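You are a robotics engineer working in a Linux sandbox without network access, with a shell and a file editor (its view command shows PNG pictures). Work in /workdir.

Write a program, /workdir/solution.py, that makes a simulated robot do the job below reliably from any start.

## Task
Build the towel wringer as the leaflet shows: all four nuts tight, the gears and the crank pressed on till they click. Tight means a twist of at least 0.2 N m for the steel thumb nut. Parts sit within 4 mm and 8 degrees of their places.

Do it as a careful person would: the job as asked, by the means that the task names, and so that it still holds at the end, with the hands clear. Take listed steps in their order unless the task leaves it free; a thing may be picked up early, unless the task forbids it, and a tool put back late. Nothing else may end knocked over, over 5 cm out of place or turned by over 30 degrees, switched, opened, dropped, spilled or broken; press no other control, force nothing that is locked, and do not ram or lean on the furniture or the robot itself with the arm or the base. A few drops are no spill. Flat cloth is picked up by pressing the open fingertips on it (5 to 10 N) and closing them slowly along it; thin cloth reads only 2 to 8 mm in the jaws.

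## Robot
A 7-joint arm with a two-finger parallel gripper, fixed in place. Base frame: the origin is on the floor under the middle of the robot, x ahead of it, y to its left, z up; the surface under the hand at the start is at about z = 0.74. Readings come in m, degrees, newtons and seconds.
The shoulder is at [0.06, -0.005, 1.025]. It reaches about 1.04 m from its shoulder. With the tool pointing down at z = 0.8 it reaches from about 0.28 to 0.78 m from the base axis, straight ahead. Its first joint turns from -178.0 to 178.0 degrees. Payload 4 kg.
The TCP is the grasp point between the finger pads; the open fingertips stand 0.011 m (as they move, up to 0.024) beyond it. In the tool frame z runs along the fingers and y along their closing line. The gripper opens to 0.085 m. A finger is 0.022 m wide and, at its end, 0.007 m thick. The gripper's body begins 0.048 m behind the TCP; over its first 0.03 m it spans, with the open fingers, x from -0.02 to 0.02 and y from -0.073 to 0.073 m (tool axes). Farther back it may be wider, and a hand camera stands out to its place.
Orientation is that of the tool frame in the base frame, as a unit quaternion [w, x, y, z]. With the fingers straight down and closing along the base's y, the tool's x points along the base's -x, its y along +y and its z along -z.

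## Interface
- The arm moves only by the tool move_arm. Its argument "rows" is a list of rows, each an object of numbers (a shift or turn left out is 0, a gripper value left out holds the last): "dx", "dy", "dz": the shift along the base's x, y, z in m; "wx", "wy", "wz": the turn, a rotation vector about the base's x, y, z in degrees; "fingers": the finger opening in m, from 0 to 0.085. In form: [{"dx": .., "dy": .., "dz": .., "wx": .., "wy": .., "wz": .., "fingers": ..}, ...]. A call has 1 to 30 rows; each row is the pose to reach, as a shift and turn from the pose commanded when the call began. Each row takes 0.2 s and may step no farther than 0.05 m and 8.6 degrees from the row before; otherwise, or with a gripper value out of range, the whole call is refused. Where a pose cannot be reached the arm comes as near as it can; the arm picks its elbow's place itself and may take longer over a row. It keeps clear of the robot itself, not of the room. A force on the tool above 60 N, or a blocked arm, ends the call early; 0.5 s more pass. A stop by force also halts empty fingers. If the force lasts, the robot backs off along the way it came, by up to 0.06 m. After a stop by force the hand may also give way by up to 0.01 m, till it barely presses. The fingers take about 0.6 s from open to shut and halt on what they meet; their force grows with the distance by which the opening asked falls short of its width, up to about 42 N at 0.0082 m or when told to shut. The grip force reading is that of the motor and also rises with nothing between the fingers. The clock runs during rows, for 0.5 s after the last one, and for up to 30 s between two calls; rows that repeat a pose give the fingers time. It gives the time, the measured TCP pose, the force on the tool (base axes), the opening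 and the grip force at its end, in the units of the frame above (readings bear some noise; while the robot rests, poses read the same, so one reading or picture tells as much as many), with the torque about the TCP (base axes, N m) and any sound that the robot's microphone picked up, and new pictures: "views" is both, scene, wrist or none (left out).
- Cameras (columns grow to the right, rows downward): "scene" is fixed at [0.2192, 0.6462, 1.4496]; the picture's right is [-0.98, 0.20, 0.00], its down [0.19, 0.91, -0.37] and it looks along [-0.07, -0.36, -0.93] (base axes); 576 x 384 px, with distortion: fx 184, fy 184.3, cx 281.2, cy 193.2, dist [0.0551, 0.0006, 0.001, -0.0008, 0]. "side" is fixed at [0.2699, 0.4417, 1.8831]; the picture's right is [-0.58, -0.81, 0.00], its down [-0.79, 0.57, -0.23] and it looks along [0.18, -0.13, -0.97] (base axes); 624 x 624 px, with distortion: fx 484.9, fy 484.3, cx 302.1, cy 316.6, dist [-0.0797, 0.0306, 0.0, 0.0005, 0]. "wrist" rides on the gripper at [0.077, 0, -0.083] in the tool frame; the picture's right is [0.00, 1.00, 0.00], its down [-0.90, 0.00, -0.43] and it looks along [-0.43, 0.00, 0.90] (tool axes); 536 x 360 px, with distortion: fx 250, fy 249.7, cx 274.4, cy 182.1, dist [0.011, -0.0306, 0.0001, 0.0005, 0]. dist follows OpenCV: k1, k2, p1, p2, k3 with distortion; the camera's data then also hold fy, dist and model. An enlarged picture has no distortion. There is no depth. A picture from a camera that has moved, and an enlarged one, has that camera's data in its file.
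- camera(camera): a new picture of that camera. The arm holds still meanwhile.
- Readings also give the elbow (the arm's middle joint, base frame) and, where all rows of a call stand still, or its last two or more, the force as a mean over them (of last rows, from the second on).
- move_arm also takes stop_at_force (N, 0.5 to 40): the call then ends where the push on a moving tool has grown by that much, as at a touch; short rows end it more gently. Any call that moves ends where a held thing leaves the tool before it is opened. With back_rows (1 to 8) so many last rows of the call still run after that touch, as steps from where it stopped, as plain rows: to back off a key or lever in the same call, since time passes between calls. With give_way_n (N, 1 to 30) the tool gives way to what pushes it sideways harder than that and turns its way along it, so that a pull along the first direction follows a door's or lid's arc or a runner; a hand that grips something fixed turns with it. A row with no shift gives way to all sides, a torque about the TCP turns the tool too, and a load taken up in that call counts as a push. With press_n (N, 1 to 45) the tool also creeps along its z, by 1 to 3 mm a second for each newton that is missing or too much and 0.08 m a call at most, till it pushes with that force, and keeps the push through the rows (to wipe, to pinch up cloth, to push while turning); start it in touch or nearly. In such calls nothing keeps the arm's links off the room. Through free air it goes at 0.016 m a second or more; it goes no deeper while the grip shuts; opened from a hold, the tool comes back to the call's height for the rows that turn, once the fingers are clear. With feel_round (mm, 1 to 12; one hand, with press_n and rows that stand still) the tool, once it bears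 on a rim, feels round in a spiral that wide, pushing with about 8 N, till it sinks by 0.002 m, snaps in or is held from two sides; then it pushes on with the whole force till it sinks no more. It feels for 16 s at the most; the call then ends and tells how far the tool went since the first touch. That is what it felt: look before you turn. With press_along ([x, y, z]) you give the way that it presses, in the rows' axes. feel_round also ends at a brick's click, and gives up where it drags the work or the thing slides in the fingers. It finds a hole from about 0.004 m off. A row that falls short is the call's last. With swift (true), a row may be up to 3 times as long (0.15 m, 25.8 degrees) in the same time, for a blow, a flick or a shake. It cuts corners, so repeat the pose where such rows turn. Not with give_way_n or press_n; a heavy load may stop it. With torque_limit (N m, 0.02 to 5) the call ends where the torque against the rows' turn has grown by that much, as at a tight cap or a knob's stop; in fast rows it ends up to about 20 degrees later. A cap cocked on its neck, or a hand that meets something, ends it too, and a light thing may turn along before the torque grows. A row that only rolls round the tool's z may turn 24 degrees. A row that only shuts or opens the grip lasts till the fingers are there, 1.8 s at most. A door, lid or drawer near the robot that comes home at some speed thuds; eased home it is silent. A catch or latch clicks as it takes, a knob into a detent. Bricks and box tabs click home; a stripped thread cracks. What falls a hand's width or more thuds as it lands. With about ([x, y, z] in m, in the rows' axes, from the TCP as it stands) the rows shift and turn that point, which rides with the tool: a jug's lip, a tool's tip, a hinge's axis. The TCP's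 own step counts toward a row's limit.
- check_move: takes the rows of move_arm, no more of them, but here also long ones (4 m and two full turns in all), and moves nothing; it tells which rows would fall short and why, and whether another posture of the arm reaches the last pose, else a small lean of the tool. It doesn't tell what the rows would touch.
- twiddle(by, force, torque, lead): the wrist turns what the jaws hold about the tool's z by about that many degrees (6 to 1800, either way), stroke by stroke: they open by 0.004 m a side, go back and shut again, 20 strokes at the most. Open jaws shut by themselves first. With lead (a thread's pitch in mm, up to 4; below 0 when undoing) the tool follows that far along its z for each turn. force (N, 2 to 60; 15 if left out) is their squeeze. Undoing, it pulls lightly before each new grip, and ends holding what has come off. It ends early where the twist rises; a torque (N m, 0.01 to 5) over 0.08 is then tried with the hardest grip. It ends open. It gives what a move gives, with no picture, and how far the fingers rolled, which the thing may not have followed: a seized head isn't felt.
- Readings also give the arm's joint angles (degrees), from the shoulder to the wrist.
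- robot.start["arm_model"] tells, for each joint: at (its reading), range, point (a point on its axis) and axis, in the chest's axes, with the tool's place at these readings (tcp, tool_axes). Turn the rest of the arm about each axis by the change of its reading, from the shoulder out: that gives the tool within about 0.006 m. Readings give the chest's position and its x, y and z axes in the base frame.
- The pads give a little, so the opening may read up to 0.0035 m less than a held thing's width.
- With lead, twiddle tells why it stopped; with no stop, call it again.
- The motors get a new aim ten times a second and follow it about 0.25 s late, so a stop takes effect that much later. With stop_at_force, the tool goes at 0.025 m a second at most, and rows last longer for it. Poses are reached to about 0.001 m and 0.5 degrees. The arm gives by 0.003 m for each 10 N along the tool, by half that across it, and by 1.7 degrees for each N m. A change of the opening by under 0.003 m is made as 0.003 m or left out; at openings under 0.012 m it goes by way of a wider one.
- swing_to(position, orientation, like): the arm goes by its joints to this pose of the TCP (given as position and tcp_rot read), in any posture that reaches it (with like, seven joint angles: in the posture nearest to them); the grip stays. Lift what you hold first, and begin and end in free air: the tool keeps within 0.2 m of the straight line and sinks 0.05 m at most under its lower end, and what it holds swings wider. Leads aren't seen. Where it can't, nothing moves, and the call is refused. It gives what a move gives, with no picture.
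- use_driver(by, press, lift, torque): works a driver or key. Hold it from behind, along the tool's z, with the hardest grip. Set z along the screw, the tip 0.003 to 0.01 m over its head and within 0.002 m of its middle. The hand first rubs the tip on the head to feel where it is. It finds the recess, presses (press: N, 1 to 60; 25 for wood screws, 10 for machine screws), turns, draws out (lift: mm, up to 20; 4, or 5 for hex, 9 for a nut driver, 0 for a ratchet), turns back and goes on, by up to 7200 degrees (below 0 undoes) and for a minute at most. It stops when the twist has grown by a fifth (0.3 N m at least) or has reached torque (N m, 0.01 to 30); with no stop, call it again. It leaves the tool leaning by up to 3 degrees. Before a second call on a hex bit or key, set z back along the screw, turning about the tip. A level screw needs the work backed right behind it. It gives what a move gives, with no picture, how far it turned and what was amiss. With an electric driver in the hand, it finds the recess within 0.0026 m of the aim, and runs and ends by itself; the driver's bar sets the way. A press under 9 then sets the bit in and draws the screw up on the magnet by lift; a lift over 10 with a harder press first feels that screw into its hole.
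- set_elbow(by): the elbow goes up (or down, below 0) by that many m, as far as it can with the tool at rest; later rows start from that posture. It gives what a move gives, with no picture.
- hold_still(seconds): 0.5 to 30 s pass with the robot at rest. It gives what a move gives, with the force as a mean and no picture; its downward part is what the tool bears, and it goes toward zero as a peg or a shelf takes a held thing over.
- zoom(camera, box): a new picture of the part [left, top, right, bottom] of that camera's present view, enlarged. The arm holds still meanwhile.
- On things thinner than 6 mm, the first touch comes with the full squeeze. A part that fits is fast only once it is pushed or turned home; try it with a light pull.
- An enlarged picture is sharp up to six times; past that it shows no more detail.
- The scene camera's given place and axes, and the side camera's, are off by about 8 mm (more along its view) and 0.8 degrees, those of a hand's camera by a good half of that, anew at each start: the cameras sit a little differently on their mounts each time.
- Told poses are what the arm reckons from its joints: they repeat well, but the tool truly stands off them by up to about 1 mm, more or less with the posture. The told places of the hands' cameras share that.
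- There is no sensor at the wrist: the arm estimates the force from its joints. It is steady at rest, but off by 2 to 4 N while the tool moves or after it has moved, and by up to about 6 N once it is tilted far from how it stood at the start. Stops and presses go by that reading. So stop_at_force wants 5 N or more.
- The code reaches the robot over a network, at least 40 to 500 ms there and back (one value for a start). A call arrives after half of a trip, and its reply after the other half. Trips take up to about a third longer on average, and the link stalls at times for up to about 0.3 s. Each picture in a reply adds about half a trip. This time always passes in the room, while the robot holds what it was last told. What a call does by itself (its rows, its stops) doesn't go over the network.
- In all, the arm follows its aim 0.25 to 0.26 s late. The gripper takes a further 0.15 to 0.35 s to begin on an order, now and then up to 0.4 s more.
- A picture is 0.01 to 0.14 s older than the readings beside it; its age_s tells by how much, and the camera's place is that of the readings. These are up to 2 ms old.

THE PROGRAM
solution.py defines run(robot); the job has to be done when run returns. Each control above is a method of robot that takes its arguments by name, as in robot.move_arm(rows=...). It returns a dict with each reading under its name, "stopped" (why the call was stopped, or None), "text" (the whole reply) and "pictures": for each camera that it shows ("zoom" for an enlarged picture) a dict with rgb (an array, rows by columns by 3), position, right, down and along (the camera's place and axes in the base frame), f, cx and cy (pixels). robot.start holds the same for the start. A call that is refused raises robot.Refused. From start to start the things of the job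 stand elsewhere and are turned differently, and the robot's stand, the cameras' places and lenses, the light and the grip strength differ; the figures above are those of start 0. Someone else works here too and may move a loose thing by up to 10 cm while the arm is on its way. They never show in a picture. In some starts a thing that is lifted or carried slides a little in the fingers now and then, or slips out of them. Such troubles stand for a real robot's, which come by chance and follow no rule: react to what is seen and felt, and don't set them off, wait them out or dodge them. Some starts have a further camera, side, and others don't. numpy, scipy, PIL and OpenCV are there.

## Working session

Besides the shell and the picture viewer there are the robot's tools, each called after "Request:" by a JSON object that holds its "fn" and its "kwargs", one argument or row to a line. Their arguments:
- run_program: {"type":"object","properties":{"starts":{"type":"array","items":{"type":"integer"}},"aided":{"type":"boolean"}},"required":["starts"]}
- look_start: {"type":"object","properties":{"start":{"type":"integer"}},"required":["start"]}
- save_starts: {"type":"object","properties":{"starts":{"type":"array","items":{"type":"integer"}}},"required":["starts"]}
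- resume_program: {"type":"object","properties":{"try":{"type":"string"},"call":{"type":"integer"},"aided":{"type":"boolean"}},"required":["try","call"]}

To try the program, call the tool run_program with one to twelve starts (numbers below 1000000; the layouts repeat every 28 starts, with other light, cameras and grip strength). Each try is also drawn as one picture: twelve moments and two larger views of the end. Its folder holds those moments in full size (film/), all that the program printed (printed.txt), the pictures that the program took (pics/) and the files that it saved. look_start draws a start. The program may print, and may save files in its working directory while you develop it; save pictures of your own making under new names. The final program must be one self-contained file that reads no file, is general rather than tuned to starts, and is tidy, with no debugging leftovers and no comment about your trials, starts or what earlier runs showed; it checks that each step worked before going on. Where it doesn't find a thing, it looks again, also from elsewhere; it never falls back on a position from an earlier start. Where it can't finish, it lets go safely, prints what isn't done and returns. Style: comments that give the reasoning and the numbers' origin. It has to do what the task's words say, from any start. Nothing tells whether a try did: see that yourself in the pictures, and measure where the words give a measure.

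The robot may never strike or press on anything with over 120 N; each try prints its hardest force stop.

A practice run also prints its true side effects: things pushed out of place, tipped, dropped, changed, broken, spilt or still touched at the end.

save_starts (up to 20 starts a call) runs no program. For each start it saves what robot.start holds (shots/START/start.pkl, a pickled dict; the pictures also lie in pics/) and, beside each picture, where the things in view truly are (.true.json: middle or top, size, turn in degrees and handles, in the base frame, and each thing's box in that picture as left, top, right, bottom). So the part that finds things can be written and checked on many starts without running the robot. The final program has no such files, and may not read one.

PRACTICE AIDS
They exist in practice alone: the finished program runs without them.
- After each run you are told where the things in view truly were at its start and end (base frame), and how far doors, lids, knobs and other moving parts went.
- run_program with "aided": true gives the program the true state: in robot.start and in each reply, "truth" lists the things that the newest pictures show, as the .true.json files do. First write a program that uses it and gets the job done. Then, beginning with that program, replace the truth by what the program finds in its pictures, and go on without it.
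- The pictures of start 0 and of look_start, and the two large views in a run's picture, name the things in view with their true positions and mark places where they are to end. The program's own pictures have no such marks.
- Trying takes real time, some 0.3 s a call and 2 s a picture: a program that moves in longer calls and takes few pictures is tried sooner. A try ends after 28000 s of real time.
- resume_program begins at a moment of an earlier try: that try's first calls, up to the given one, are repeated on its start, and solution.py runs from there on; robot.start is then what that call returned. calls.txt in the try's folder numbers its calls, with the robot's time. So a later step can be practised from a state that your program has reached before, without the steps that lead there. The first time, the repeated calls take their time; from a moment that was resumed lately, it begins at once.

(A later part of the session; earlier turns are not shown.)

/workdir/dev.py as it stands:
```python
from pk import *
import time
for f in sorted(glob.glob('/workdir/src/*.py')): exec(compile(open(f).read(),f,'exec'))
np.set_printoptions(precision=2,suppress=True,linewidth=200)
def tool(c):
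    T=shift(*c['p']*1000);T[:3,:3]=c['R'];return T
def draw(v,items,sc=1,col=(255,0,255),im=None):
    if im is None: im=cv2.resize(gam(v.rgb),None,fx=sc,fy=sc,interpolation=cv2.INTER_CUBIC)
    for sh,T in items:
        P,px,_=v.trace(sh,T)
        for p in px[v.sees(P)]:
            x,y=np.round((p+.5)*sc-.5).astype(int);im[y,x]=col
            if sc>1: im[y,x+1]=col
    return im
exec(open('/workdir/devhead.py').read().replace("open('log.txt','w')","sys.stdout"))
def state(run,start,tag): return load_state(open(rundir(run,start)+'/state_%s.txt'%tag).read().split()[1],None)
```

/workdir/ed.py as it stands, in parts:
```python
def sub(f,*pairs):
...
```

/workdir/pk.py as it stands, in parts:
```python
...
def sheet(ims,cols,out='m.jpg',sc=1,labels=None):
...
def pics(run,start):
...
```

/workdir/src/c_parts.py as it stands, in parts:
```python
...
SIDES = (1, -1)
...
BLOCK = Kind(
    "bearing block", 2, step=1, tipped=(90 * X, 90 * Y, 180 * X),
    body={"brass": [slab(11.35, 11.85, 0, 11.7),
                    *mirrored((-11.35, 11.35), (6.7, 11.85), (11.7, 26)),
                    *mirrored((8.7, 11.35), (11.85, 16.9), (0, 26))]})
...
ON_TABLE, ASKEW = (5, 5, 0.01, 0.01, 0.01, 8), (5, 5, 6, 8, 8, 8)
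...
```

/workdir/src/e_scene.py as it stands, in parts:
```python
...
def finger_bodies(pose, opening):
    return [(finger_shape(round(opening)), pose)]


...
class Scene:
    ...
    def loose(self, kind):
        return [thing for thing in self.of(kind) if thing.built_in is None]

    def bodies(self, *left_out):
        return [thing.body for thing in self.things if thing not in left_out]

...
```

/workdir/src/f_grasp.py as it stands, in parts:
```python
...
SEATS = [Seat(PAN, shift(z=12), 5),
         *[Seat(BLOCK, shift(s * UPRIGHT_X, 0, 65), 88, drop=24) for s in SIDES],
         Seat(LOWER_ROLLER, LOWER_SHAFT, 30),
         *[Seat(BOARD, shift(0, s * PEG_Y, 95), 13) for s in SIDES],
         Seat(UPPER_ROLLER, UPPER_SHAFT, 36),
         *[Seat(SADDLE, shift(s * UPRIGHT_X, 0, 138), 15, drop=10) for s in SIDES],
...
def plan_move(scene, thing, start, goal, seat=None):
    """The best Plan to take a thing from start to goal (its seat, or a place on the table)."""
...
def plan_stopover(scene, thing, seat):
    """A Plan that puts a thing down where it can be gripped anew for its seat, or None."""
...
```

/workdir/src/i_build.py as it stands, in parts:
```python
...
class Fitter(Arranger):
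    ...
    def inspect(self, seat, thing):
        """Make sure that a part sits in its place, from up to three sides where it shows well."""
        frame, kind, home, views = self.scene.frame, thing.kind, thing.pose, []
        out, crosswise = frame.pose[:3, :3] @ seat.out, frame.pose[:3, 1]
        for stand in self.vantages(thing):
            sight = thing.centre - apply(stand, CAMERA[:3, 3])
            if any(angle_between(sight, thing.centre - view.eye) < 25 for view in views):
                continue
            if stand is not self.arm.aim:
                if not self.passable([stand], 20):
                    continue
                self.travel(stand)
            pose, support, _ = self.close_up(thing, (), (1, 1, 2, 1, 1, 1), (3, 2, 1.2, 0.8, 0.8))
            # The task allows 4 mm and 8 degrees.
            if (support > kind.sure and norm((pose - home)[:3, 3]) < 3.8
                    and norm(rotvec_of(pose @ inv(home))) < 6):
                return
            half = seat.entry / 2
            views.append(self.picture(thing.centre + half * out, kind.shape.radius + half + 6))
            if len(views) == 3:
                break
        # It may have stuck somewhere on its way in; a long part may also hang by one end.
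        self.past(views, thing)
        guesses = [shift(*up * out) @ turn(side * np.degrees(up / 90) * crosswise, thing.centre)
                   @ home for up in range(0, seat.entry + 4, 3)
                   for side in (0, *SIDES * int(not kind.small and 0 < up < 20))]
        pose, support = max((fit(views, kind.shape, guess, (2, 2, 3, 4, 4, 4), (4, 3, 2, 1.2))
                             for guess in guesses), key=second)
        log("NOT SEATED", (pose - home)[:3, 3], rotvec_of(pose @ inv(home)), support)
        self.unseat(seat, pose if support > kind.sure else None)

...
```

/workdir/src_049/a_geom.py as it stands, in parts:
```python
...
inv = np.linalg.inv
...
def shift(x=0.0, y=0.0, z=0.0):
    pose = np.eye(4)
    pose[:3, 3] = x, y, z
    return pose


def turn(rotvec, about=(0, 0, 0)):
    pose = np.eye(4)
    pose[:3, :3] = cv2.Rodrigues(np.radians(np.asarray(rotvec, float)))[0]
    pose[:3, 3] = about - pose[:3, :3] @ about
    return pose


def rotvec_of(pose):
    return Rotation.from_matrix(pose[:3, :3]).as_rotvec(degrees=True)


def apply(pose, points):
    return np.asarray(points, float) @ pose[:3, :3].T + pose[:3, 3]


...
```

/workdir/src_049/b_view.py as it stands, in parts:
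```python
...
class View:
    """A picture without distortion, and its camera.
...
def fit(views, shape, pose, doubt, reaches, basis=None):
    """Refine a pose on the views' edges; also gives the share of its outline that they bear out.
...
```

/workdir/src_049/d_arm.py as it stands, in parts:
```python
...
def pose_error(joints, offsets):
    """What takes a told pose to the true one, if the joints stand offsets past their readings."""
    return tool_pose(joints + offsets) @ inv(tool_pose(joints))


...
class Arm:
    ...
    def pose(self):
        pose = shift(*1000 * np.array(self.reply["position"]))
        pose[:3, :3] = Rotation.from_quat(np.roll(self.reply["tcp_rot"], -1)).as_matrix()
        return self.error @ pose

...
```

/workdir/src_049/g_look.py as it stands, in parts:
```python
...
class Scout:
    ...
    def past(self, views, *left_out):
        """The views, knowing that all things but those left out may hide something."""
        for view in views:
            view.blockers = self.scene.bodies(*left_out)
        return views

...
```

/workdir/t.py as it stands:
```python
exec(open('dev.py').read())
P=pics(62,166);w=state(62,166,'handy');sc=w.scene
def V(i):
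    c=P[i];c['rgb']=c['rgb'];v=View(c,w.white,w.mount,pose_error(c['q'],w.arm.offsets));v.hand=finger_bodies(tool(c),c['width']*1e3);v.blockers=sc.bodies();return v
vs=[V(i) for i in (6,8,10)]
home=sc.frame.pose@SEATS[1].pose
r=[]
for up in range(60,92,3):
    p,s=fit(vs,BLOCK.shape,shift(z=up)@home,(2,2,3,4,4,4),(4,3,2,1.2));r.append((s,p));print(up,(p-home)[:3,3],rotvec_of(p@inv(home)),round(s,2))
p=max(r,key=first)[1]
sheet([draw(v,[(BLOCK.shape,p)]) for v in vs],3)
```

```bash
cd /workdir && sed -n 278,318p src/g_look.py; cat pk.py; cat body.py; cat devhead.py; cat ev.sh lg.sh
```

```text
    def lie_of(self, thing, views, support):
        """The best of all the ways in which a fallen thing may lie there: its support and pose."""
        scene, kind, reaches = self.scene, thing.kind, (6, 4, 3, 2, 1.2, 0.8)
        options, askew = [(support - 0.05, thing.pose)], []
        level = turn(heading(thing.pose[:, 0]) * Z)
        for rest, yaw in itertools.product(kind.rests, range(0, 360, 30)):
            flat = shift(z=scene.table) @ turn(yaw * Z) @ level @ rest
            way = thing.centre - apply(flat, kind.shape.centre)
            if way[2] < 15:
                options.append(fit(views, kind.shape, shift(*way[:2]) @ flat,
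                                   np.maximum(ON_TABLE, kind.wobble), reaches)[::-1])
            askew.append(shift(*way) @ flat)
        # With one edge up on something, its middle is nearer the camera on the same line of sight.
        sight = np.mean([view.eye for view in views], axis=0) - thing.centre
        for axis, angle in itertools.product(level[:3, :2].T, (6, -6, 16, -16, 28, -28, 42, -42)):
            tilted = turn(angle * axis, thing.centre) @ thing.pose
            rise = kind.foot(thing.pose) - kind.foot(tilted)
            askew += [shift(*sight * rise / sight[2]) @ tilted] * int(rise < 25)
        for pose, support in (fit(views, kind.shape, guess, ASKEW, reaches) for guess in askew):
            # Askew it must lean on something, and fit better than so loose a fit does anyway.
            body = [(kind.shape, pose)]
            if (gap(body, scene.obstacles()) < 3
                    and min(gap(body, scene.bodies()), kind.foot(pose) - scene.table) > -2):
                options.append((support - 0.06, pose))
        log("lie", np.array(sorted(map(first, options))[::-1][:8]), options[0][0], max(options, key=first)[1][2])
        return max(options, key=first)

    def confirm(self, thing, stands, doubt, fallen):
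        """Refine and score a guess in an enlarged view from the best stand; from two if it fell."""
        def shown(view):
            return view.sees(apply(thing.pose, thing.kind.shape.corners), 10).mean()

        def merit(stand):
            return (shown(stand[1]) - norm(stand[1].eye - thing.centre) / 1500
                    + 0.03 * (norm((stand[0] - self.arm.pose)[:3, 3]) < 5))

        views, chosen = [], sorted(stands, key=merit, reverse=True)[:1 + fallen]
        for stand, _ in chosen:
            if norm((stand - self.arm.pose)[:3, 3]) > 5:
                self.travel(stand)
            thing.pose, support, views = self.close_up(thing, views, doubt)
import sys,glob,pickle,os,numpy as np,cv2
def rundir(run,start=None): return sorted(glob.glob(f'/workdir/runs/{int(run):03d}_start'+('*' if start is None else str(start))))[0]
def load(run,i,start=None): return pickle.load(open(rundir(run,start)+f'/c{i:03d}.pkl','rb'))
def sheet(ims,cols,out='m.jpg',sc=1,labels=None):
    if os.path.exists(out):os.remove(out)
    h=max(i.shape[0] for i in ims);w=max(i.shape[1] for i in ims);L=[]
    for k,i in enumerate(ims):
        m=np.zeros((h,w,3),'u1');m[:i.shape[0],:i.shape[1]]=i
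        if sc!=1:m=cv2.resize(m,None,fx=sc,fy=sc,interpolation=cv2.INTER_AREA if sc<1 else cv2.INTER_CUBIC)
        if labels is not None:cv2.putText(m,str(labels[k]),(3,14),0,.5,(255,255,0),1)
        L.append(m)
    L+=[L[0]*0]*(-len(L)%cols)
    cv2.imwrite(out,np.vstack([np.hstack(L[i:i+cols]) for i in range(0,len(L),cols)])[...,::-1],[1,93])
def gam(i,g=.7): return (255*(i/255)**g).astype('u1')
def pics(run,start):
    d=rundir(run,start);M=pickle.load(open(d+'/meta.pkl','rb'))
    F=sorted([f for f in glob.glob(d+'/pics/*.png') if ('wrist' in f or 'zoom' in f)],key=lambda f:int(os.path.basename(f).split('_')[0]))[-len(M):]
    class P(dict):
        def __missing__(s,k):
            if k!='rgb':raise KeyError(k)
            return cv2.imread(s['file'])[...,::-1].copy()
    return [P(m,file=f) for m,f in zip(M,F)]
def job(w,first_seat=-1,last=19):
    try:
        if first_seat<0: w.persist(w.look_round);checkpoint(w,'survey')
        for i in range(max(first_seat,0),last):
            if i==1: w.persist(w.set_frame_handy);checkpoint(w,'handy')
            w.persist(w.build_in,SEATS[i]);checkpoint(w,'s%d'%i)
        w.stand_clear();w.picture();log('ALL DONE')
    except Exception: log(traceback.format_exc())
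def run(robot): job(Fitter(Rec(robot)))


# ---- development only ----
import pickle, time, traceback
np.set_printoptions(precision=2,suppress=True,linewidth=220)
LOG=open('log.txt','w')
def log(*a): print(*a,file=LOG,flush=True)
SKIP=('stopped','text','time_s','position','tcp_rot','wrist_force','torque','width','grasp_force','elbow','chest position','chest axes','truth','pictures',"joints allow a turn about the tool's z of",'arm_model','joint angles')
class Rec:
    def __init__(s,r): s.r=r;s.start=r.start;s.Refused=r.Refused;s.n=0;s.meta=[];s.last=r.start;s.t0=time.time()
    def __getattr__(s,name):
        def f(**kw):
            s.n+=1;k={a:(len(b) if a=='rows' else np.round(b,2).tolist() if isinstance(b,(list,float)) else b) for a,b in kw.items() if a not in('position','orientation','camera','box')}
            try: r=getattr(s.r,name)(**kw)
            except s.Refused as e: log('  #%d'%s.n,name,k,'REFUSED',e);raise
            if name in('camera','zoom'):
                c={a:b for a,b in list(r['pictures'].values())[0].items() if a!='rgb'}
                c.update(q=np.array(s.last['joint angles']),p=np.array(s.last['position']),R=Rotation.from_quat(np.roll(s.last['tcp_rot'],-1)).as_matrix(),width=s.last['width'],truth=r.get('truth'),call=s.n,name=name)
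                s.meta.append(c);pickle.dump(s.meta,open('meta.pkl','wb'));log('  #%d'%s.n,name,'pic',len(s.meta)-1)
            else:
                s.last=r
                log('  #%d'%s.n,name,k,'t',r['time_s'],np.array(r['position'])*1e3,'F',r['wrist_force'],'w %.1f'%(r['width']*1e3),r['grasp_force'],'q',np.round(r['joint angles']).astype(int).tolist(),r['stopped'] or '',{a:b for a,b in r.items() if a not in SKIP} or '')
            return r
        return f
import base64, io, zlib
NAMED={k.name:k for k in KINDS};NAMED.update({'fx'+k.name:s for k,s in FIXTURES.items()});NAMED.update({'seat%d'%i:s for i,s in enumerate(SEATS)})
def dump_state(w):
    class P(pickle.Pickler):
        def persistent_id(s,o):
            if o is w.robot:return 'robot'
            if isinstance(o,type) and globals().get(o.__name__) is o and o.__module__==Thing.__module__:return 'cls'+o.__name__
            for n,k in NAMED.items():
                if k is o:return n
    w.lens.rgb=None
    b=io.BytesIO();P(b).dump(w);return base64.b64encode(zlib.compress(b.getvalue())).decode()
def load_state(s,robot):
    class U(pickle.Unpickler):
        def persistent_load(s,n):return robot if n=='robot' else globals().get(n[3:],Fitter) if n.startswith('cls') else NAMED[n]
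    w=U(io.BytesIO(zlib.decompress(base64.b64decode(s)))).load()
    if not hasattr(w.arm,'offsets'):w.arm.offsets=np.zeros(7)
    w.arm.clicked=False
    for t in w.scene.things:t.barred=getattr(t,'barred',[])
    return w
def checkpoint(w,tag):
    open('state_%s.txt'%tag,'w').write('%d %s'%(w.robot.n,dump_state(w)));log('== checkpoint',tag,'call',w.robot.n,'real %.0f'%(time.time()-w.robot.t0))
# usage: ev.sh run : events per start
for d in /workdir/runs/$(printf %03d $1)_start*; do echo "#### $(basename $d) $(grep -c SLID $d/log.txt) slid"; awk '/^== checkpoint/{last=$3} /^take /{n=$2" "$3} /TROUBLE|NOT SEATED|SLID|FELT|ALL DONE|Error|^slide|frame again|crack|thud|left the tool|missing \[.+\]|REFUSED|leant/{l=$0; gsub(/ +/," ",l); if(l~/left the tool/) l=$1" "$2" LEFT THE TOOL"; if(l~/REFUSED/) l=$1" "$2" REFUSED"; if($0~/thud/) l=l" THUD"; if($0~/crack/) l=$1" CRACK"; print "  "NR" >"last" ("n") "substr(l,1,120)}' $d/log.txt; done
# usage: lg.sh run [start] : compact log
d=$(ls -d /workdir/runs/$(printf %03d $1)_start${2:-*} | head -1)
sed -E "s/ q \[[^]]*\]//; s/move_arm/mv/; s/'stop_at_force'/saf/; s/\{'rows': /{/; s/\{'like': [^}]*\}//; s/.mean force.: \[[^]]*\]//; s/; the commanded pose is now the measured one.*//; s/the force on the tool changed.*/touch/; s/ +/ /g" $d/log.txt | cut -c1-${W:-200}
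```

```bash
cd /workdir && time python t.py
```

```text
60 [-4.11  1.79 63.16] [-1.79  1.01  3.16] 0.2
63 [-4.36  0.87 63.68] [-2.13  0.74  1.39] 0.21
66 [-0.42 -1.55 65.05] [-1.02  1.17 -2.43] 0.15
69 [-1.3   1.59 71.4 ] [-1.18  1.31 -2.92] 0.15
72 [ 0.13 -0.32 75.9 ] [-0.51  5.39 -2.75] 0.17
75 [-0.77 -0.45 76.28] [-1.54  1.81 -2.58] 0.21
78 [-0.74 -1.28 77.35] [-1.69  2.94 -3.5 ] 0.2
81 [ 0.24 -2.87 80.39] [-2.3   2.4  -2.49] 0.2
84 [-0.37 -1.88 81.93] [-2.85  2.52 -1.46] 0.2
87 [-0.38  0.81 84.32] [ 1.07 -1.56  0.44] 0.17
90 [ 1.2   0.62 90.48] [-2.24 -9.02 -2.45] 0.17
real	0m1.855s
user	0m1.923s
sys	0m0.148s
```

View /workdir/m.jpg

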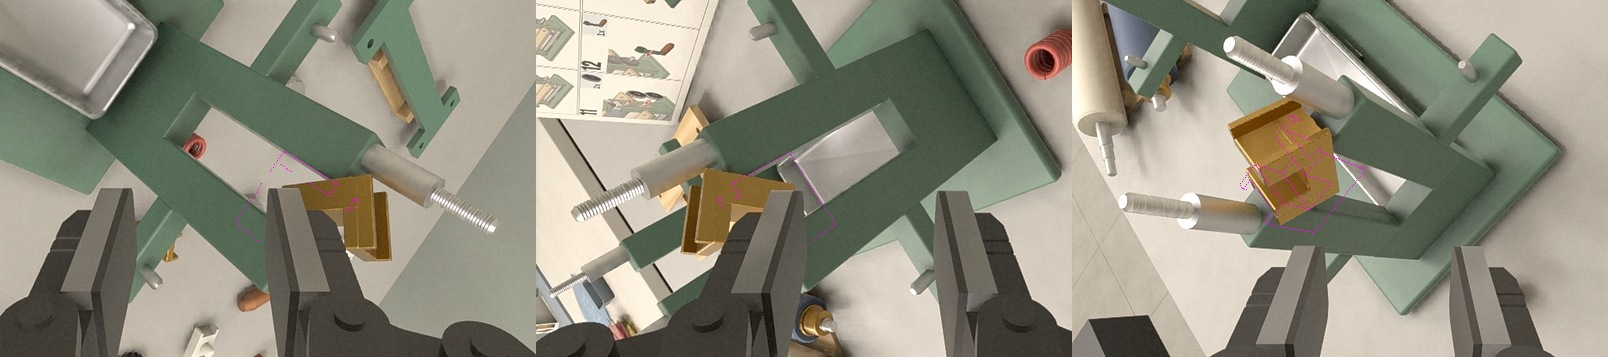

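```bash
cd /workdir && cat src/c_parts.py
```

```text
# ---------------------------------------------------------------------------------------------
# The kit. Sizes were measured by fitting these shapes to enlarged pictures from several sides.
# ---------------------------------------------------------------------------------------------

SIDES = (1, -1)
CORNERS = tuple(itertools.product(SIDES, SIDES))


def slab(half_x, half_y, bottom, top):
    return Box((-half_x, half_x), (-half_y, half_y), (bottom, top))


def mirrored(xs, ys, zs):
    """A box and those of its mirror images in x and y that differ from it."""
    spans = {(tuple(sorted(s * np.array(xs))), tuple(sorted(t * np.array(ys)))) for s, t in CORNERS}
    return [Box(x, y, zs) for x, y in sorted(spans)]


def lathe(*profile, at=(0, 0)):
    """A turned piece with the given (z, radius) profile."""
    return [Rod((*at, a[0]), (*at, b[0]), a[1], b[1])
            for a, b in zip(profile, profile[1:]) if a[0] != b[0]]


def holes(places, radius, *heights):
    return [((*place, z), Z, radius) for place in places for z in heights]


class Kind:
    """What is known of one kind of thing.

    body maps materials to the solids by which it is sought; the first one leads the search.
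    details are further solids. period is the turn about its z that leaves it unchanged (0 if it
    is round). It is laid out turned by laid, with its lowest point raised over the table; tipped
    lists the other turns in which it can come to rest, and wobble is the doubt about those. sure
    is the edge support from which it counts as seen: chance edges give up to 0.35, a well
    modelled thing 0.5 and more. bore gives the heights of the two mouths of a dark bore.
    """

    def __init__(self, name, count, body, details=(), rims=(), period=180, step=1.5,
                 laid=(0 * Z,), raised=0, tipped=(), wobble=0, skin=None, bore=(), sure=0.42):
        self.name, self.count, self.period = name, count, period
        self.wobble, self.bore, self.sure = wobble, bore, sure
        solids = [solid for group in body.values() for solid in group]
        self.shape = Shape(solids + list(details), rims, step)
        self.rough = Shape(solids, rims, self.shape.radius / 7)
        self.small = self.shape.radius < 70     # held, it shows whole in one picture
        self.skin = skin or {name: self.inside(group) for name, group in body.items()}
        self.laid = [self.resting(turn(rotvec), raised) for rotvec in laid]
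        self.rests = [self.resting(turn(rotvec), 0) for rotvec in (*laid, *tipped)]

    @staticmethod
    def inside(solids):
        shape = Shape(solids, step=100)
        points = np.random.default_rng(0).uniform(shape.corners.min(0), shape.corners.max(0),
                                                  (1500, 3))
        return points[shape.distance(points) < -0.5][:30]

    def foot(self, pose):
        return apply(pose, self.shape.corners)[:, 2].min()

    def resting(self, pose, height):
        return shift(z=height - self.foot(pose)) @ pose

    def looks(self, pose):
        """The materials that show from above in a pose, each with points of it."""
        if self.bore and abs(pose[2, 2]) > 0.9:
            return {"hole": np.array([self.bore[int(pose[2, 2] > 0)] * Z]), **self.skin}
        return self.skin


UPRIGHT_X, STUD_Y, PEG_Y = 100, 28, 66.1
STUDS = [(s * UPRIGHT_X, t * STUD_Y) for s, t in CORNERS]
PEGS = [(s * UPRIGHT_X, t * PEG_Y) for s, t in CORNERS]

FRAME = Kind(
    "frame", 1, step=4, sure=0.35,
    body={"green": [slab(125, 70, 0, 11), *mirrored((92.2, 107.8), (-35.6, 35.6), (1, 64.3)),
                    *mirrored((92.2, 107.8), (12.8, 35.6), (64.3, 152.5)),
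                    *mirrored((92.2, 107.8), (35.6, 84.7), (84, 94.3))]},
    details=[*mirrored((82.8, 85.6), (-32, 32), (1, 14.3)),
             *mirrored((24.6, 82.8), (29.2, 32), (1, 14.3)),
             *[rod for at in STUDS for rod in
               lathe((152.5, 6), (180, 6), (180, 2.9), (200.5, 2.9), (202, 2), at=at)],
             *[rod for at in PEGS for rod in lathe((94.3, 2.8), (106, 2.8), (108, 1.6), at=at)]])
PAN = Kind(
    "drip pan", 1, step=2, tipped=(90 * X,), sure=0.33,      # its edges are mere glints
    body={"grey": [slab(76, 23, 0, 1.6), *mirrored((-76, 76), (25.2, 27.2), (1.6, 22)),
                   *mirrored((78.4, 80.4), (-23, 23), (1.6, 22))]})
BLOCK = Kind(
    "bearing block", 2, step=1, tipped=(90 * X, 90 * Y, 180 * X),
    body={"brass": [slab(11.35, 11.85, 0, 11.7),
                    *mirrored((-11.35, 11.35), (6.7, 11.85), (11.7, 26)),
                    *mirrored((8.7, 11.35), (11.85, 16.9), (0, 26))]})
LOWER_ROLLER = Kind(
    "lower roller", 1, period=0, step=2, laid=(90 * Y,), raised=5.6,
    body={"white": lathe((-86, 22), (86, 22))},
    details=[*lathe((-113.5, 5.9), (-88, 5.9), (-88, 20), (-86, 22)),
             *lathe((86, 22), (88, 20), (88, 5.9), (113.5, 5.9), (113.5, 5), (127.5, 5),
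                    (127.5, 4), (142.5, 4), (143.5, 3))])
UPPER_ROLLER = Kind(
    "upper roller", 1, period=0, step=2, laid=(90 * Y,), raised=5.6,
    body={"blue": lathe((-86, 22), (86, 22))},
    details=[*[rod for s in SIDES for rod in lathe(*[(s * z, r) for z, r in (
                 (86, 22), (88, 20), (88, 15), (90.3, 15), (90.3, 11.7), (109, 11.7), (109, 5.9),
                 (113.5, 5.9))])],
             *lathe((113.5, 5), (123.5, 5), (124.5, 4))])
BOARD = Kind(
    "feed board", 2, step=2, raised=18, body={"wood": [slab(113, 22, 0, 8)]},
    rims=holes([(s * UPRIGHT_X, 0) for s in SIDES], 3.8, 0, 8))
SADDLE = Kind(
    "pressure saddle", 2, step=1, tipped=(90 * X, 90 * Y, 143 * X, 128 * Y, 180 * X),
    body={"white": [slab(11.4, 11.9, 4.7, 13.8), *mirrored((8.7, 11.4), (11.9, 16.9), (4.7, 13.8)),
                    *lathe((13.8, 4.9), (22, 4.9))]},
    details=[*mirrored((-8.6, 8.6), (8, 11.8), (0, 4.7)), *lathe((22, 4.9), (24, 3.5))])
SPRING = Kind(
    "spring", 2, period=0, step=1, raised=1, tipped=(90 * Y,),
    body={"red": lathe((1, 8.7), (25, 8.7))}, rims=holes([(0, 0)], 5.4, 1, 25))
BRIDGE = Kind(
    "bridge", 1, step=2, raised=18, rims=holes(STUDS, 3.9, 0, 8),
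    body={"green": [slab(86.3, 16, 0, 8), *mirrored((86.3, 114), (-39.9, 39.9), (0, 8))]})
NUT = Kind(
    "thumb nut", 4, period=0, step=1, tipped=(90 * Y, 180 * Y), bore=(1, 14),
    body={"grey": lathe((0, 7), (4.4, 7), (4.4, 12.4), (15, 12.4))},
    rims=holes([(0, 0)], 4, 0) + holes([(0, 0)], 3.3, 15))
GEAR = Kind(
    "gear", 2, period=0, tipped=(90 * Y, 180 * Y), sure=0.3,        # its teeth are not modelled
    body={"black": lathe((0, 22.8), (10, 22.8))}, rims=holes([(0, 0)], 5.3, 0, 10))
GEAR.rests[1][2, 3] = 21.5      # on its edge, it stands lower than the tips of its teeth suggest
CRANK = Kind(
    "crank", 1, period=360, rims=holes([(0, 0)], 4.1, 0, 16), wobble=(0, 0, 0.7, 3, 3, 0),
    # On its side it slopes by 1.5 degrees, since its handle is thinner than its hub.
    laid=[rotvec_of(turn(1.5 * Y) @ turn(s * 90 * X)) for s in SIDES] + [0 * X],
    body={"brown": lathe((13, 9), (45, 9.4), at=(61, 0)),
          "green": [*lathe((0, 11), (16, 11)), Box((8, 61), (-7, 7), (0, 7))]},
    details=[*lathe((0, 7), (7, 7), (7, 6), (13, 9), at=(61, 0)),
             *lathe((45, 9.4), (56, 5.9), at=(61, 0))])

# The rollers look alike end for end but for these shaft ends, which take the gears.
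SHAFT_ENDS = {LOWER_ROLLER: Shape(lathe((128, 4), (143, 4)), step=1),
              UPPER_ROLLER: Shape(lathe((120, 5), (124, 5)), step=1)}
# A gear looks alike on both sides but for this chamfer of its bore, which has to go on first.
CHAMFER = Shape(lathe((0, 6.3), (0.3, 6.3)), step=0.5)
OVERTURNED = turn(180 * X, GEAR.shape.centre)

# An A3 sheet that leans back by 30 degrees, ruled into three rows.
LEAFLET = Kind(
    "leaflet", 1, period=360, step=10, sure=0.3, laid=(60 * X,),
    body={"print": [Box((-210, 210), (0, 297), (-1.5, 0)), Box((-203, 203), (8, 94), (0, 0.2)),
                    Box((-203, 203), (181, 267), (0, 0.2))]},
    skin={"print": np.array([(x, y, 0) for x in range(-175, 176, 25) for y in (25, 70)])})

# What stays on the table, in the axes of the thing that it bears.
FIXTURES = {
    LEAFLET: Shape([Box((-210, 210), (0, 297), (-120, -2))], step=10),
    BRIDGE: Shape([slab(60, 24, -18, -14), *mirrored((47, 60), (-24, 24), (-14, 0))], step=4),
    BOARD: Shape([slab(70, 38, -18, -15), *mirrored((57, 70), (-38, 38), (-14, 0))], step=4),
    **dict.fromkeys(SHAFT_ENDS, Shape([Box((14, 28), (-40, 40), (-68, 68))], step=4))}

# The large ones come first, as each find hides its pixels from the later searches.
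KINDS = (FRAME, LEAFLET, BRIDGE, UPPER_ROLLER, LOWER_ROLLER, BOARD, CRANK, GEAR, BLOCK, SPRING,
         PAN, SADDLE, NUT)

# The doubt about the pose of a thing that lies on the table, and of one that fell on other things.
ON_TABLE, ASKEW = (5, 5, 0.01, 0.01, 0.01, 8), (5, 5, 6, 8, 8, 8)
# The heights of those: the frame's base, the laden racks, the boards, the posts and the bridge.
LEDGES = (12, 26, 103, 150, 188)


def scan(view, kind, rest, props=()):
    """(score, pose) of where a kind seems to lie as rest does; on one of the props, if given."""
    blockers = view.hand + view.blockers
    view = view.halved if kind.shape.radius > 100 else view
    looks = kind.looks(rest)
    material, points = next(iter(looks.items()))
    anchor, foot = apply(rest, points.mean(0)), kind.foot(rest)
    free = ~view.silhouette(blockers, foot + 2)
    scale = view.scale(view.on_level(view.middle, anchor[2])[0])
    girth = max(0.3, 0.3 * scale * np.median(np.std(points, axis=0)))
    like = cv2.GaussianBlur(view.paint(material) * free, (0, 0), girth)
    # A thing's middle may be a bore or in shade, and the frame's covered by what is built in.
    like = cv2.morphologyEx(like, cv2.MORPH_DILATE if kind is FRAME else cv2.MORPH_CLOSE,
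                            np.ones((1 + int((90 if kind is FRAME else 12) * scale),) * 2))
    edgy = cv2.GaussianBlur(view.edge_maps.max(0) * free, (0, 0), 0.4 * scale * kind.shape.radius)
    stride = 2 if len(points) > 1 else 1
    spots = view.on_level(
        stride * np.argwhere(((like > 0.45) & (edgy > 0.08))[::stride, ::stride])[:, ::-1],
        anchor[2])
    out = norm((spots - SHOULDER)[:, :2], axis=1)
    spots = spots[(out > 245) & (out < 1150)]      # past the robot's own stand, and not too far
    if props:
        spots = spots[np.min([shape.distance(apply(inv(pose), spots + (foot - anchor[2]) * Z))
                              for shape, pose in props], axis=0) < 5 + kind.shape.radius / 3]
    # What is hidden or outside the picture counts neither for nor much against a pose.
    layers = [np.where(free, layer, 0.2) for layer in view.edge_maps]
    layers += [np.where(free, view.paint(name), 0.3) for name in looks]
    layers = np.pad(np.float32(layers), ((0, 0), (1, 1), (1, 1)), constant_values=0.25)
    period = kind.period if abs(rest[2, 2]) > 0.99 else 360 if kind.period else 180
    yaws = np.arange(0, max(period, 1), np.degrees(2.5 / (scale * kind.shape.radius)))
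    found = []
    # Within a tile the outline is seen from much the same side.
    tiles = (spots[:, :2] // 150) @ (1, 100)
    for tile in (spots[tiles == key] for key in np.unique(tiles)):
        moves = np.float32((tile - tile.mean(0)) @ view.pose[:3, :3]).T[:, :, None]

        def gather(points, layer):
            x, y, z = moves + np.float32((points - view.eye) @ view.pose[:3, :3]).T[:, None]
            column, row = (
                (along / z * np.float32(focal) + np.float32(middle + 1.5)).clip(0, int(size) + 1)
                .astype(np.int32) for along, focal, middle, size
                in zip((x, y), view.focal, view.middle, view.size))
            return layers.take((np.int32(layer) * layers.shape[1] + row) * layers.shape[2]
                               + column).mean(1)

        for yaw in yaws:
            pose = shift(*tile.mean(0)) @ turn(yaw * Z) @ shift(*-anchor) @ rest
            if kind is LEAFLET and abs(wrap(heading(pose[:, 1]) - heading(tile[0]))) > 50:
                continue        # it stands facing the reader
            points, _, normals = view.trace(kind.rough, pose)
            some = slice(None, None, len(points) // 70 + 1)
            score = gather(points[some], np.round(heading(normals[some].T) / 22.5) % 8)
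            for layer, skin in enumerate(looks.values(), 8):
                score *= gather(apply(pose, skin), layer) ** (1 / len(looks))
            found += [(score[k], tile[k], yaw)
                      for k in np.argsort(-score)[:max(3, 200 // len(yaws))] if score[k] > 0.08]
    peaks = []
    for score, spot, yaw in sorted(found, key=first, reverse=True):
        if all(norm(spot - other) > 15 or abs(wrap(yaw - turned, period or 1)) > 40
               for _, other, turned in peaks):
            peaks.append((score, spot, yaw))
            if len(peaks) == kind.count + 9:
                break
    return [(score, shift(*spot) @ turn(yaw * Z) @ shift(*-anchor) @ rest)
            for score, spot, yaw in peaks]


def likeness(views, kind, pose):
    """How well (0-1) the colours at a pose suit the kind."""
    shares = []
    for name, skin in kind.looks(pose).items():
        values = []
        for view in views:
            points = apply(pose, skin)
            column, row = view.project(points[view.sees(points)]).round().astype(int).T
            values += list(view.paint(name)[row, column])
        shares.append(np.mean(values) if values else 0.3)
    return np.prod(shares) ** (1 / len(shares))


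def candidates(views, kind, rests, props=()):
    """Poses of a kind that the views bear out together, the best first, with their scores."""
    guesses = [(score, pose, index) for index, view in enumerate(views) for rest in rests
               for score, pose in scan(view, kind, rest, props)]
    if not guesses:
        return []
    scores, poses, sources = map(np.array, zip(*guesses))
    centres = (poses @ np.r_[kind.shape.centre, 1])[:, :3]
    near = norm(centres[:, None] - centres, axis=2) < 7 + kind.shape.radius / 15
    # What truly lies on the table turns up at the same spot in several views.
    votes = sum(np.max(near * scores * (sources == index), axis=1) for index in set(sources))
    chosen = []
    for k in np.argsort(-scores * np.sqrt(votes)):
        if near[k, chosen].sum() < 3 and len(chosen) < 8 + 5 * kind.count:
            chosen.append(k)
    found = [fit(views, kind.shape, pose, ASKEW if props else ON_TABLE, (6, 4, 2))
             for pose in poses[chosen]]
    return sorted(((support * likeness(views, kind, pose), pose) for pose, support in found),
                  key=first, reverse=True)
```

```bash
cd /workdir && cat > t.py <<'E'
exec(open('dev.py').read())
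P=pics(62,166);w=state(62,166,'handy');sc=w.scene
def V(i):
    c=P[i];c['rgb']=c['rgb'];v=View(c,w.white,w.mount,pose_error(c['q'],w.arm.offsets));v.hand=finger_bodies(tool(c),c['width']*1e3);v.blockers=sc.bodies();return v
vs=[V(i) for i in (6,8,10)]
home=sc.frame.pose@SEATS[1].pose;c=apply(home,BLOCK.shape.centre);F=sc.frame.pose
print(SEATS[1].entry)
r=[];t=time.time()
for up in range(80,106,6):
  for ax in (0,1):
   for a in (-45,-30,-15,15,30,45):
    p,s=fit(vs,BLOCK.shape,shift(z=up)@turn(a*F[:3,ax],c)@home,ASKEW,(6,4,3,2,1.2));r.append((s,p,up,ax,a))
print(time.time()-t)
for s,p,*a in sorted(r,key=first)[::-1][:10]:print(a,(inv(F)@(p-home))[:3,3],rotvec_of(inv(home)@p),round(s,2))
p=max(r,key=first)[1]
sheet([draw(v,[(BLOCK.shape,p)]) for v in vs],3)
E
python t.py; sed -n 1,140p src/f_grasp.py
```

```text
88
5.160609483718872
[80, 0, 45] [ 0.52 11.4  83.33] [51.11 -0.27  0.32] 0.68
[80, 0, 30] [ 0.53 11.36 83.31] [50.97 -0.28  0.39] 0.68
[86, 0, 30] [ 0.53 11.36 83.31] [50.96 -0.28  0.38] 0.68
[86, 0, 45] [ 0.53 11.4  83.33] [51.11 -0.27  0.3 ] 0.68
[86, 0, 15] [ 2.86  8.83 84.9 ] [37.04 -1.93 -1.43] 0.29
[86, 0, -15] [-0.13 -5.13 81.85] [-23.14   1.89   0.64] 0.28
[80, 1, 15] [-0.79 -4.87 81.67] [-22.45   3.79   1.05] 0.28
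[80, 0, -15] [ 0.61 -5.08 81.64] [-22.94   1.43   1.57] 0.28
[80, 0, -30] [ 1.18 -5.57 82.06] [-24.03   0.78   2.21] 0.28
[86, 0, -30] [-0.72 -5.3  82.13] [-23.62   1.77  -0.32] 0.28


# ---------------------------------------------------------------------------------------------
# Where the parts go, and how to hold them for it.
# ---------------------------------------------------------------------------------------------

class Seat:
    """A part's place in the frame's axes; the gears are at the frame's +x end.

    The part comes in against the direction out, and can first catch on something entry mm from
    home. Where the hand can't follow it all the way, it may slide the last drop mm by itself.
    The last thread mm are screwed.
    """

    def __init__(self, kind, pose, entry, drop=0, thread=0, out=Z):
        self.kind, self.pose, self.out = kind, pose, out
        self.entry, self.drop, self.thread = entry, drop, thread


LOWER_SHAFT, UPPER_SHAFT = shift(z=82.5) @ turn(90 * Y), shift(z=126.5) @ turn(90 * Y)

# In the leaflet's order. The heights are the parts' sizes added up.
SEATS = [Seat(PAN, shift(z=12), 5),
         *[Seat(BLOCK, shift(s * UPRIGHT_X, 0, 65), 88, drop=24) for s in SIDES],
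         Seat(LOWER_ROLLER, LOWER_SHAFT, 30),
         *[Seat(BOARD, shift(0, s * PEG_Y, 95), 13) for s in SIDES],
         Seat(UPPER_ROLLER, UPPER_SHAFT, 36),
         *[Seat(SADDLE, shift(s * UPRIGHT_X, 0, 138), 15, drop=10) for s in SIDES],
         *[Seat(SPRING, shift(s * UPRIGHT_X, 0, 152), 10) for s in SIDES],
         Seat(BRIDGE, shift(z=180), 22),
         *[Seat(NUT, shift(*at, 188), 14, thread=6) for at in STUDS],
         Seat(GEAR, shift(113) @ LOWER_SHAFT, 31, out=X),
         Seat(GEAR, shift(113) @ UPPER_SHAFT, 12, out=X),
         Seat(CRANK, shift(127.5) @ LOWER_SHAFT, 16, out=X)]

Grasp = namedtuple("Grasp", "pose width point cost")    # pose: the tool's, in the part's axes
# The part's pose, the tool's in its axes, and the mm by which the fingers open and the part falls.
Station = namedtuple("Station", "pose tool play drop")
Plan = namedtuple("Plan", "cost thing grasp pick place")

# The hand stops this far short of a grasp to look: small parts are then clear of the fingers.
STAND_OFF = shift(z=-55)


def pinches(point, closing, approach, width, depths, cost=0.0, leans=range(-180, 180, 15),
            lean_cost=0.02, lead=0):
    """Grasps round a point: leaning about the closing line, with the tips depths beyond it.

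    On a low part, leaning pads go on by up to lead mm, so that their lowest corners bear on it.
    """
    grasps = []
    for side, lean, (rank, depth) in itertools.product(SIDES, leans, enumerate(depths)):
        pose = (from_axes(np.cross(side * closing, approach), side * closing, approach, point)
                @ shift(np.copysign(lead * np.sin(np.radians(2 * lean)), lean)) @ turn(lean * Y)
                @ shift(z=depth - fingertip(width)))
        grasps.append(Grasp(pose, width, np.array(point, float),
                            cost + 0.5 * rank + lean_cost * min(abs(lean), 60)))
    return grasps


def bar_pinches(middle, along, approach, width, depths, offsets, rolls=(0,)):
    """Grasps across a long part, best near its middle and with the nearer end well in view."""
    grasps = []
    for offset, roll in itertools.product(offsets, rolls):
        rolled = apply(turn(roll * along), approach)
        # Rolled, the tips go deeper, so that the upper one still bears on the part.
        deeper = np.add(depths, width / 2 * np.sin(np.radians(abs(roll))))
        for grasp in pinches(middle + offset * along, np.cross(rolled, along), rolled, width,
                             deeper, abs(offset) / 30 + abs(roll) / 3, range(-50, 51, 10), 0.01):
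            ends = apply(inv(grasp.pose @ CAMERA), middle + np.outer(SIDES, 115 * along))
            shown = np.all(ends[:, 1] > -0.68 * ends[:, 2])     # below the picture's upper edge
            grasps.append(grasp._replace(cost=grasp.cost + 2 * (not shown)))
    return grasps


GRASPS = {
    PAN: bar_pinches(11 * Z, X, -Z, 54, (2, -2), (0, 15, 30)),
    BLOCK: (pinches(13 * Z, X, -Z, 23, (-2, 4)) + pinches(13 * Z, Y, -Z, 34, (4, -2), 1)
            + pinches(13 * Z, Z, X, 26, (4, -2), 1)),
    LOWER_ROLLER: bar_pinches(3 * Z, Z, X, 44, (12, 7), (0, 10, -10)),
    UPPER_ROLLER: bar_pinches(0 * Z, Z, X, 44, (12, 7), (0, 10, -10)),
    BOARD: bar_pinches(4 * Z, X, -Z, 44, (8, 5, 2, -0.5), (0, 20, 35, 90),
                       rolls=(0, 5, -5, 10, -10, 15, -15)),
    SADDLE: pinches(9.3 * Z, X, -Z, 23, (2, -1)) + pinches(9.3 * Z, Y, -Z, 34, (4, -1), 1),
    SPRING: pinches(13 * Z, X, -Z, 17.5, (3, -1)),
    BRIDGE: bar_pinches(4 * Z, X, -Z, 32, (8, 5, 2, -1), (0, 15, 28)),
    NUT: pinches(9.5 * Z, X, -Z, 25.5, (5, 2, -1, -5.5), lead=7),
    GEAR: pinches(5 * Z, X, -Z, 44, (3, 0, -2.5, -6), lead=8),
    CRANK: (pinches(8 * Z, Y, -Z, 22, (3, 1, -2), lead=8) + pinches(8 * Z, Z, X, 16, (5, 1), 2)
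            + pinches(61 * X + 30 * Z, X, -Z, 18.5, (8, 4, 1, -2), 1)),
}


def likes(kind, pose):
    """The poses in which a kind looks the same as in this one."""
    return [pose @ turn(angle * Z) for angle in range(0, 360, kind.period or 10)]


def reaches(poses, grasp):
    """(effort, part's pose) for those of the poses at which the arm can hold the grasp."""
    found = []
    for pose in poses:
        tool = pose @ grasp.pose
        joints = best_posture(tool) if tool[2, 2] < -0.2 else None
        if joints is not None:
            found.append((strain(joints) + 1 + tool[2, 2] + 3 * abs(tool[2, 1]), pose))
    return sorted(found, key=first)


def finger_play(scene, thing, pose, tool, width, way, plays):
    """The first of plays by which the fingers can be open round a thing and on the way off it."""
    def roomy(opening, shares):
        # 1.2 mm is a little more than the arm's error.
        return all(scene.room(hand_bodies(shift(*share * way) @ tool, opening), thing,
                              enough=2) >= 1.2 for share in shares)

    if roomy(width, [0]) and follows(best_posture(tool),
                                     [shift(*share * way) @ tool for share in (0.3, 0.6, 1)]):
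        for play in plays:
            if (gap(hand_bodies(tool, width + play), [(thing.kind.shape, pose)], 2) >= 1.5
                    and roomy(width + play, (0, 0.1, 0.25, 0.45, 0.7, 1))):
                return play
    return None


def picks_of(scene, thing, grasp, reached):
    """(effort, Station) for those of the reached poses at which the fingers get at a thing."""
    # A small thing in a tight spot may be taken askew: the jaws turn it square as they shut.
    skews = (0, 12, -12, 24, -24) if thing.kind in (BLOCK, SADDLE) else (0,)
    for skew, blind, (effort, pose) in itertools.product(skews, (False, True), reached):
        tool = turn(skew * Z, apply(pose, grasp.point)) @ pose @ grasp.pose
        if (apply(tool, finger_shape(round(grasp.width)).corners)[:, 2].min() < scene.table
                or thing.bars(tool) or scene.screens(thing, pose, tool @ STAND_OFF) != blind):
            continue
        play = finger_play(scene, thing, pose, tool, grasp.width, -60 * tool[:3, 2],
                           np.array([14, 9, 5]) + abs(skew) / 2)
        if play:
            hand = [body for back in (0, 25, 50)
                    for body in hand_bodies(tool @ shift(z=-back), grasp.width)]
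            tight = 10 - gap(hand, scene.obstacles(thing), 10)
```

```bash
cd /workdir && cat ed.py && python - <<'E'
from ed import sub
sub('i_',"""        out, crosswise = frame.pose[:3, :3] @ seat.out, frame.pose[:3, 1]
        for stand in""","""        axes, out = frame.pose[:3, :3], frame.pose[:3, :3] @ seat.out
        for stand in""",
"""        # It may have stuck somewhere on its way in; a long part may also hang by one end.
        self.past(views, thing)
        guesses = [shift(*up * out) @ turn(side * np.degrees(up / 90) * crosswise, thing.centre)
                   @ home for up in range(0, seat.entry + 4, 3)
                   for side in (0, *SIDES * int(not kind.small and 0 < up < 20))]
        pose, support = max((fit(views, kind.shape, guess, (2, 2, 3, 4, 4, 4), (4, 3, 2, 1.2))
                             for guess in guesses), key=second)
""","""        # It may have stuck somewhere on its way in. A small part may also have toppled where that
        # way begins, and a long one may hang by one end.
        lies = [(up, 0 * X) for up in range(0, seat.entry + 4, 3)]
        if kind.small:
            lies += [(seat.entry - 3, tilt * axis) for tilt in range(-70, 71, 20) for axis in (X, Y)]
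        else:
            lies += [(up, s * np.degrees(up / 90) * Y) for up in range(3, 20, 3) for s in SIDES]
        guesses = [shift(*up * out) @ turn(axes @ tilt, thing.centre) @ home for up, tilt in lies]
        pose, support = max((fit(self.past(views, thing), kind.shape, guess, ASKEW, (5, 3, 2, 1.2))
                             for guess in guesses), key=second)
""")
E
awk 'length>100' src/i_build.py | grep -v 'log('
cat > t.py <<'E'
exec(open('dev.py').read())
P=pics(62,166);w=state(62,166,'handy');sc=w.scene
def V(i):
    c=P[i];c['rgb']=c['rgb'];v=View(c,w.white,w.mount,pose_error(c['q'],w.arm.offsets));v.hand=finger_bodies(tool(c),c['width']*1e3);v.blockers=sc.bodies();return v
vs=[V(i) for i in (6,8,10)]
home=sc.frame.pose@SEATS[1].pose;c=apply(home,BLOCK.shape.centre);F=sc.frame.pose
r=[];t=time.time()
for up in [85]:
  for ax in (0,1):
   for a in range(-70,71,20):
    p,s=fit(vs,BLOCK.shape,shift(z=up)@turn(a*F[:3,ax],c)@home,ASKEW,(5,3,2,1.2));r.append((s,p,up,ax,a))
print(time.time()-t)
for s,p,*a in sorted(r,key=first)[::-1][:5]:print(a,(inv(F)@(p-home))[:3,3],rotvec_of(inv(home)@p),round(s,2))
p=max(r,key=first)[1]
th=sc.loose(BLOCK)[0];th.pose=p
pl=plan_move(sc,th,p,home,SEATS[1]);print(pl and (pl.cost,pl.grasp.pose,pl.place.drop))
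pl=plan_stopover(sc,th,SEATS[1]);print(pl and (pl.cost,pl.grasp.pose,pl.place.pose))
E
python t.py
```

```text
def sub(f,*pairs):
    p='/workdir/src/'+f if not f.startswith('/') else f
    import glob
    p=glob.glob(p+'*')[0];s=open(p).read()
    for a,b in zip(pairs[::2],pairs[1::2]):
        if isinstance(a,tuple):
            i=s.index(a[0]);j=s.index(a[1],i) if a[1] else len(s);s=s[:i]+b+s[j:]
        else:
            assert s.count(a)==1,(s.count(a),a);s=s.replace(a,b)
    open(p,'w').write(s)
            lies += [(seat.entry - 3, tilt * axis) for tilt in range(-70, 71, 20) for axis in (X, Y)]
1.1141102313995361
[85, 0, 50] [ 0.54 11.4  83.34] [51.15 -0.27  0.3 ] 0.68
[85, 0, 70] [ 2.75 16.4  87.38] [67.08 -5.16 -1.45] 0.38
[85, 0, 30] [ 1.75  9.77 83.96] [43.43 -1.57 -0.32] 0.34
[85, 0, -30] [-0.44 -5.76 82.6 ] [-24.64   0.85  -1.26] 0.27
[85, 0, -10] [ 1.16 -4.77 83.65] [-21.72  -0.89   0.54] 0.25
None
(np.float64(2.4356554664283414), array([[  0.  ,  -1.  ,   0.  ,   0.  ],
       [ -0.71,   0.  ,   0.71, -18.42],
       [ -0.71,   0.  ,  -0.71,  31.42],
       [  0.  ,   0.  ,   0.  ,   1.  ]]), array([[  -0.96,    0.29,    0.  ,  545.62],
       [  -0.29,   -0.96,    0.  , -258.21],
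       [   0.  ,    0.  ,    1.  ,  740.35],
       [   0.  ,    0.  ,    0.  ,    1.  ]]))
```

```bash
cd /workdir && python - <<'E'
from ed import sub
sub('i_',"""            lies += [(seat.entry - 3, tilt * axis) for tilt in range(-70, 71, 20) for axis in (X, Y)]
""","""            lies += [(seat.entry - 3, by * axis) for by in range(-75, 76, 15) for axis in (X, Y)]
""")
E
awk 'length>100' src/i_build.py | grep -v 'log('; python res.py 60 166 s0
```

```text
060_start166 122
```

Request:
{"fn": "resume_program", "kwargs": {
  "try": "060_start166",
  "call": 122
}}

```text
start 166: the program ran to its end; ended at 1156 s after 427 calls; force stops 0; side effects: none; picture: runs/063_start166/film.png
truly, at the start (base frame, m): wringer frame middle [0.503, 0.093, 0.841], turned -92.0 degrees; drip pan middle [0.352, 0.093, 0.751], turned -87.0 degrees; bearing block middle [0.546, -0.446, 0.753], turned -106.0 degrees; pressure saddle middle [0.331, -0.244, 0.752], turned -72.0 degrees; coil spring middle [0.485, -0.069, 0.753], turned 155.0 degrees; bearing block middle [0.412, -0.097, 0.753], turned 33.0 degrees; pressure saddle middle [0.475, -0.403, 0.752], turned -67.0 degrees; coil spring middle [0.307, -0.387, 0.753], turned -80.0 degrees; lower roller middle [0.35, 0.385, 0.768], turned 161.0 degrees; upper roller middle [0.429, 0.367, 0.768], turned 160.0 degrees; feed board middle [0.537, 0.37, 0.762], turned -90.0 degrees; feed board middle [0.613, 0.37, 0.762], turned -90.0 degrees; bridge middle [0.645, -0.269, 0.762], turned -94.0 degrees; steel thumb nut middle [0.555, -0.139, 0.747], turned 75.0 degrees; steel thumb nut middle [0.459, -0.187, 0.747], turned 35.0 degrees; steel thumb nut middle [0.315, -0.045, 0.747], turned 164.0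 degrees
truly, at the end (base frame, m): wringer frame middle [0.503, 0.093, 0.841], turned -92.0 degrees; drip pan middle [0.504, 0.092, 0.763], turned 88.0 degrees; bearing block middle [0.498, -0.008, 0.818], turned 88.0 degrees; pressure saddle middle [0.507, 0.192, 0.89], turned -92.0 degrees; coil spring middle [0.505, 0.192, 0.905], turned 22.0 degrees; bearing block middle [0.506, 0.192, 0.818], turned 88.0 degrees; pressure saddle middle [0.499, -0.007, 0.89], turned -92.0 degrees; coil spring middle [0.498, -0.007, 0.905], turned 120.0 degrees; lower roller middle [0.501, 0.077, 0.823], turned 178.0 degrees; upper roller middle [0.503, 0.087, 0.866], turned 178.0 degrees; feed board middle [0.565, 0.089, 0.846], turned -90.0 degrees; feed board middle [0.437, 0.095, 0.839], turned -92.0 degrees; bridge middle [0.5, 0.092, 0.935], turned 89.0 degrees; steel thumb nut middle [0.555, -0.139, 0.747], turned 75.0 degrees; steel thumb nut middle [0.459, -0.187, 0.747], turned 35.0 degrees; steel thumb nut middle [0.315, -0.045, 0.747], turned 164.0 degrees
```

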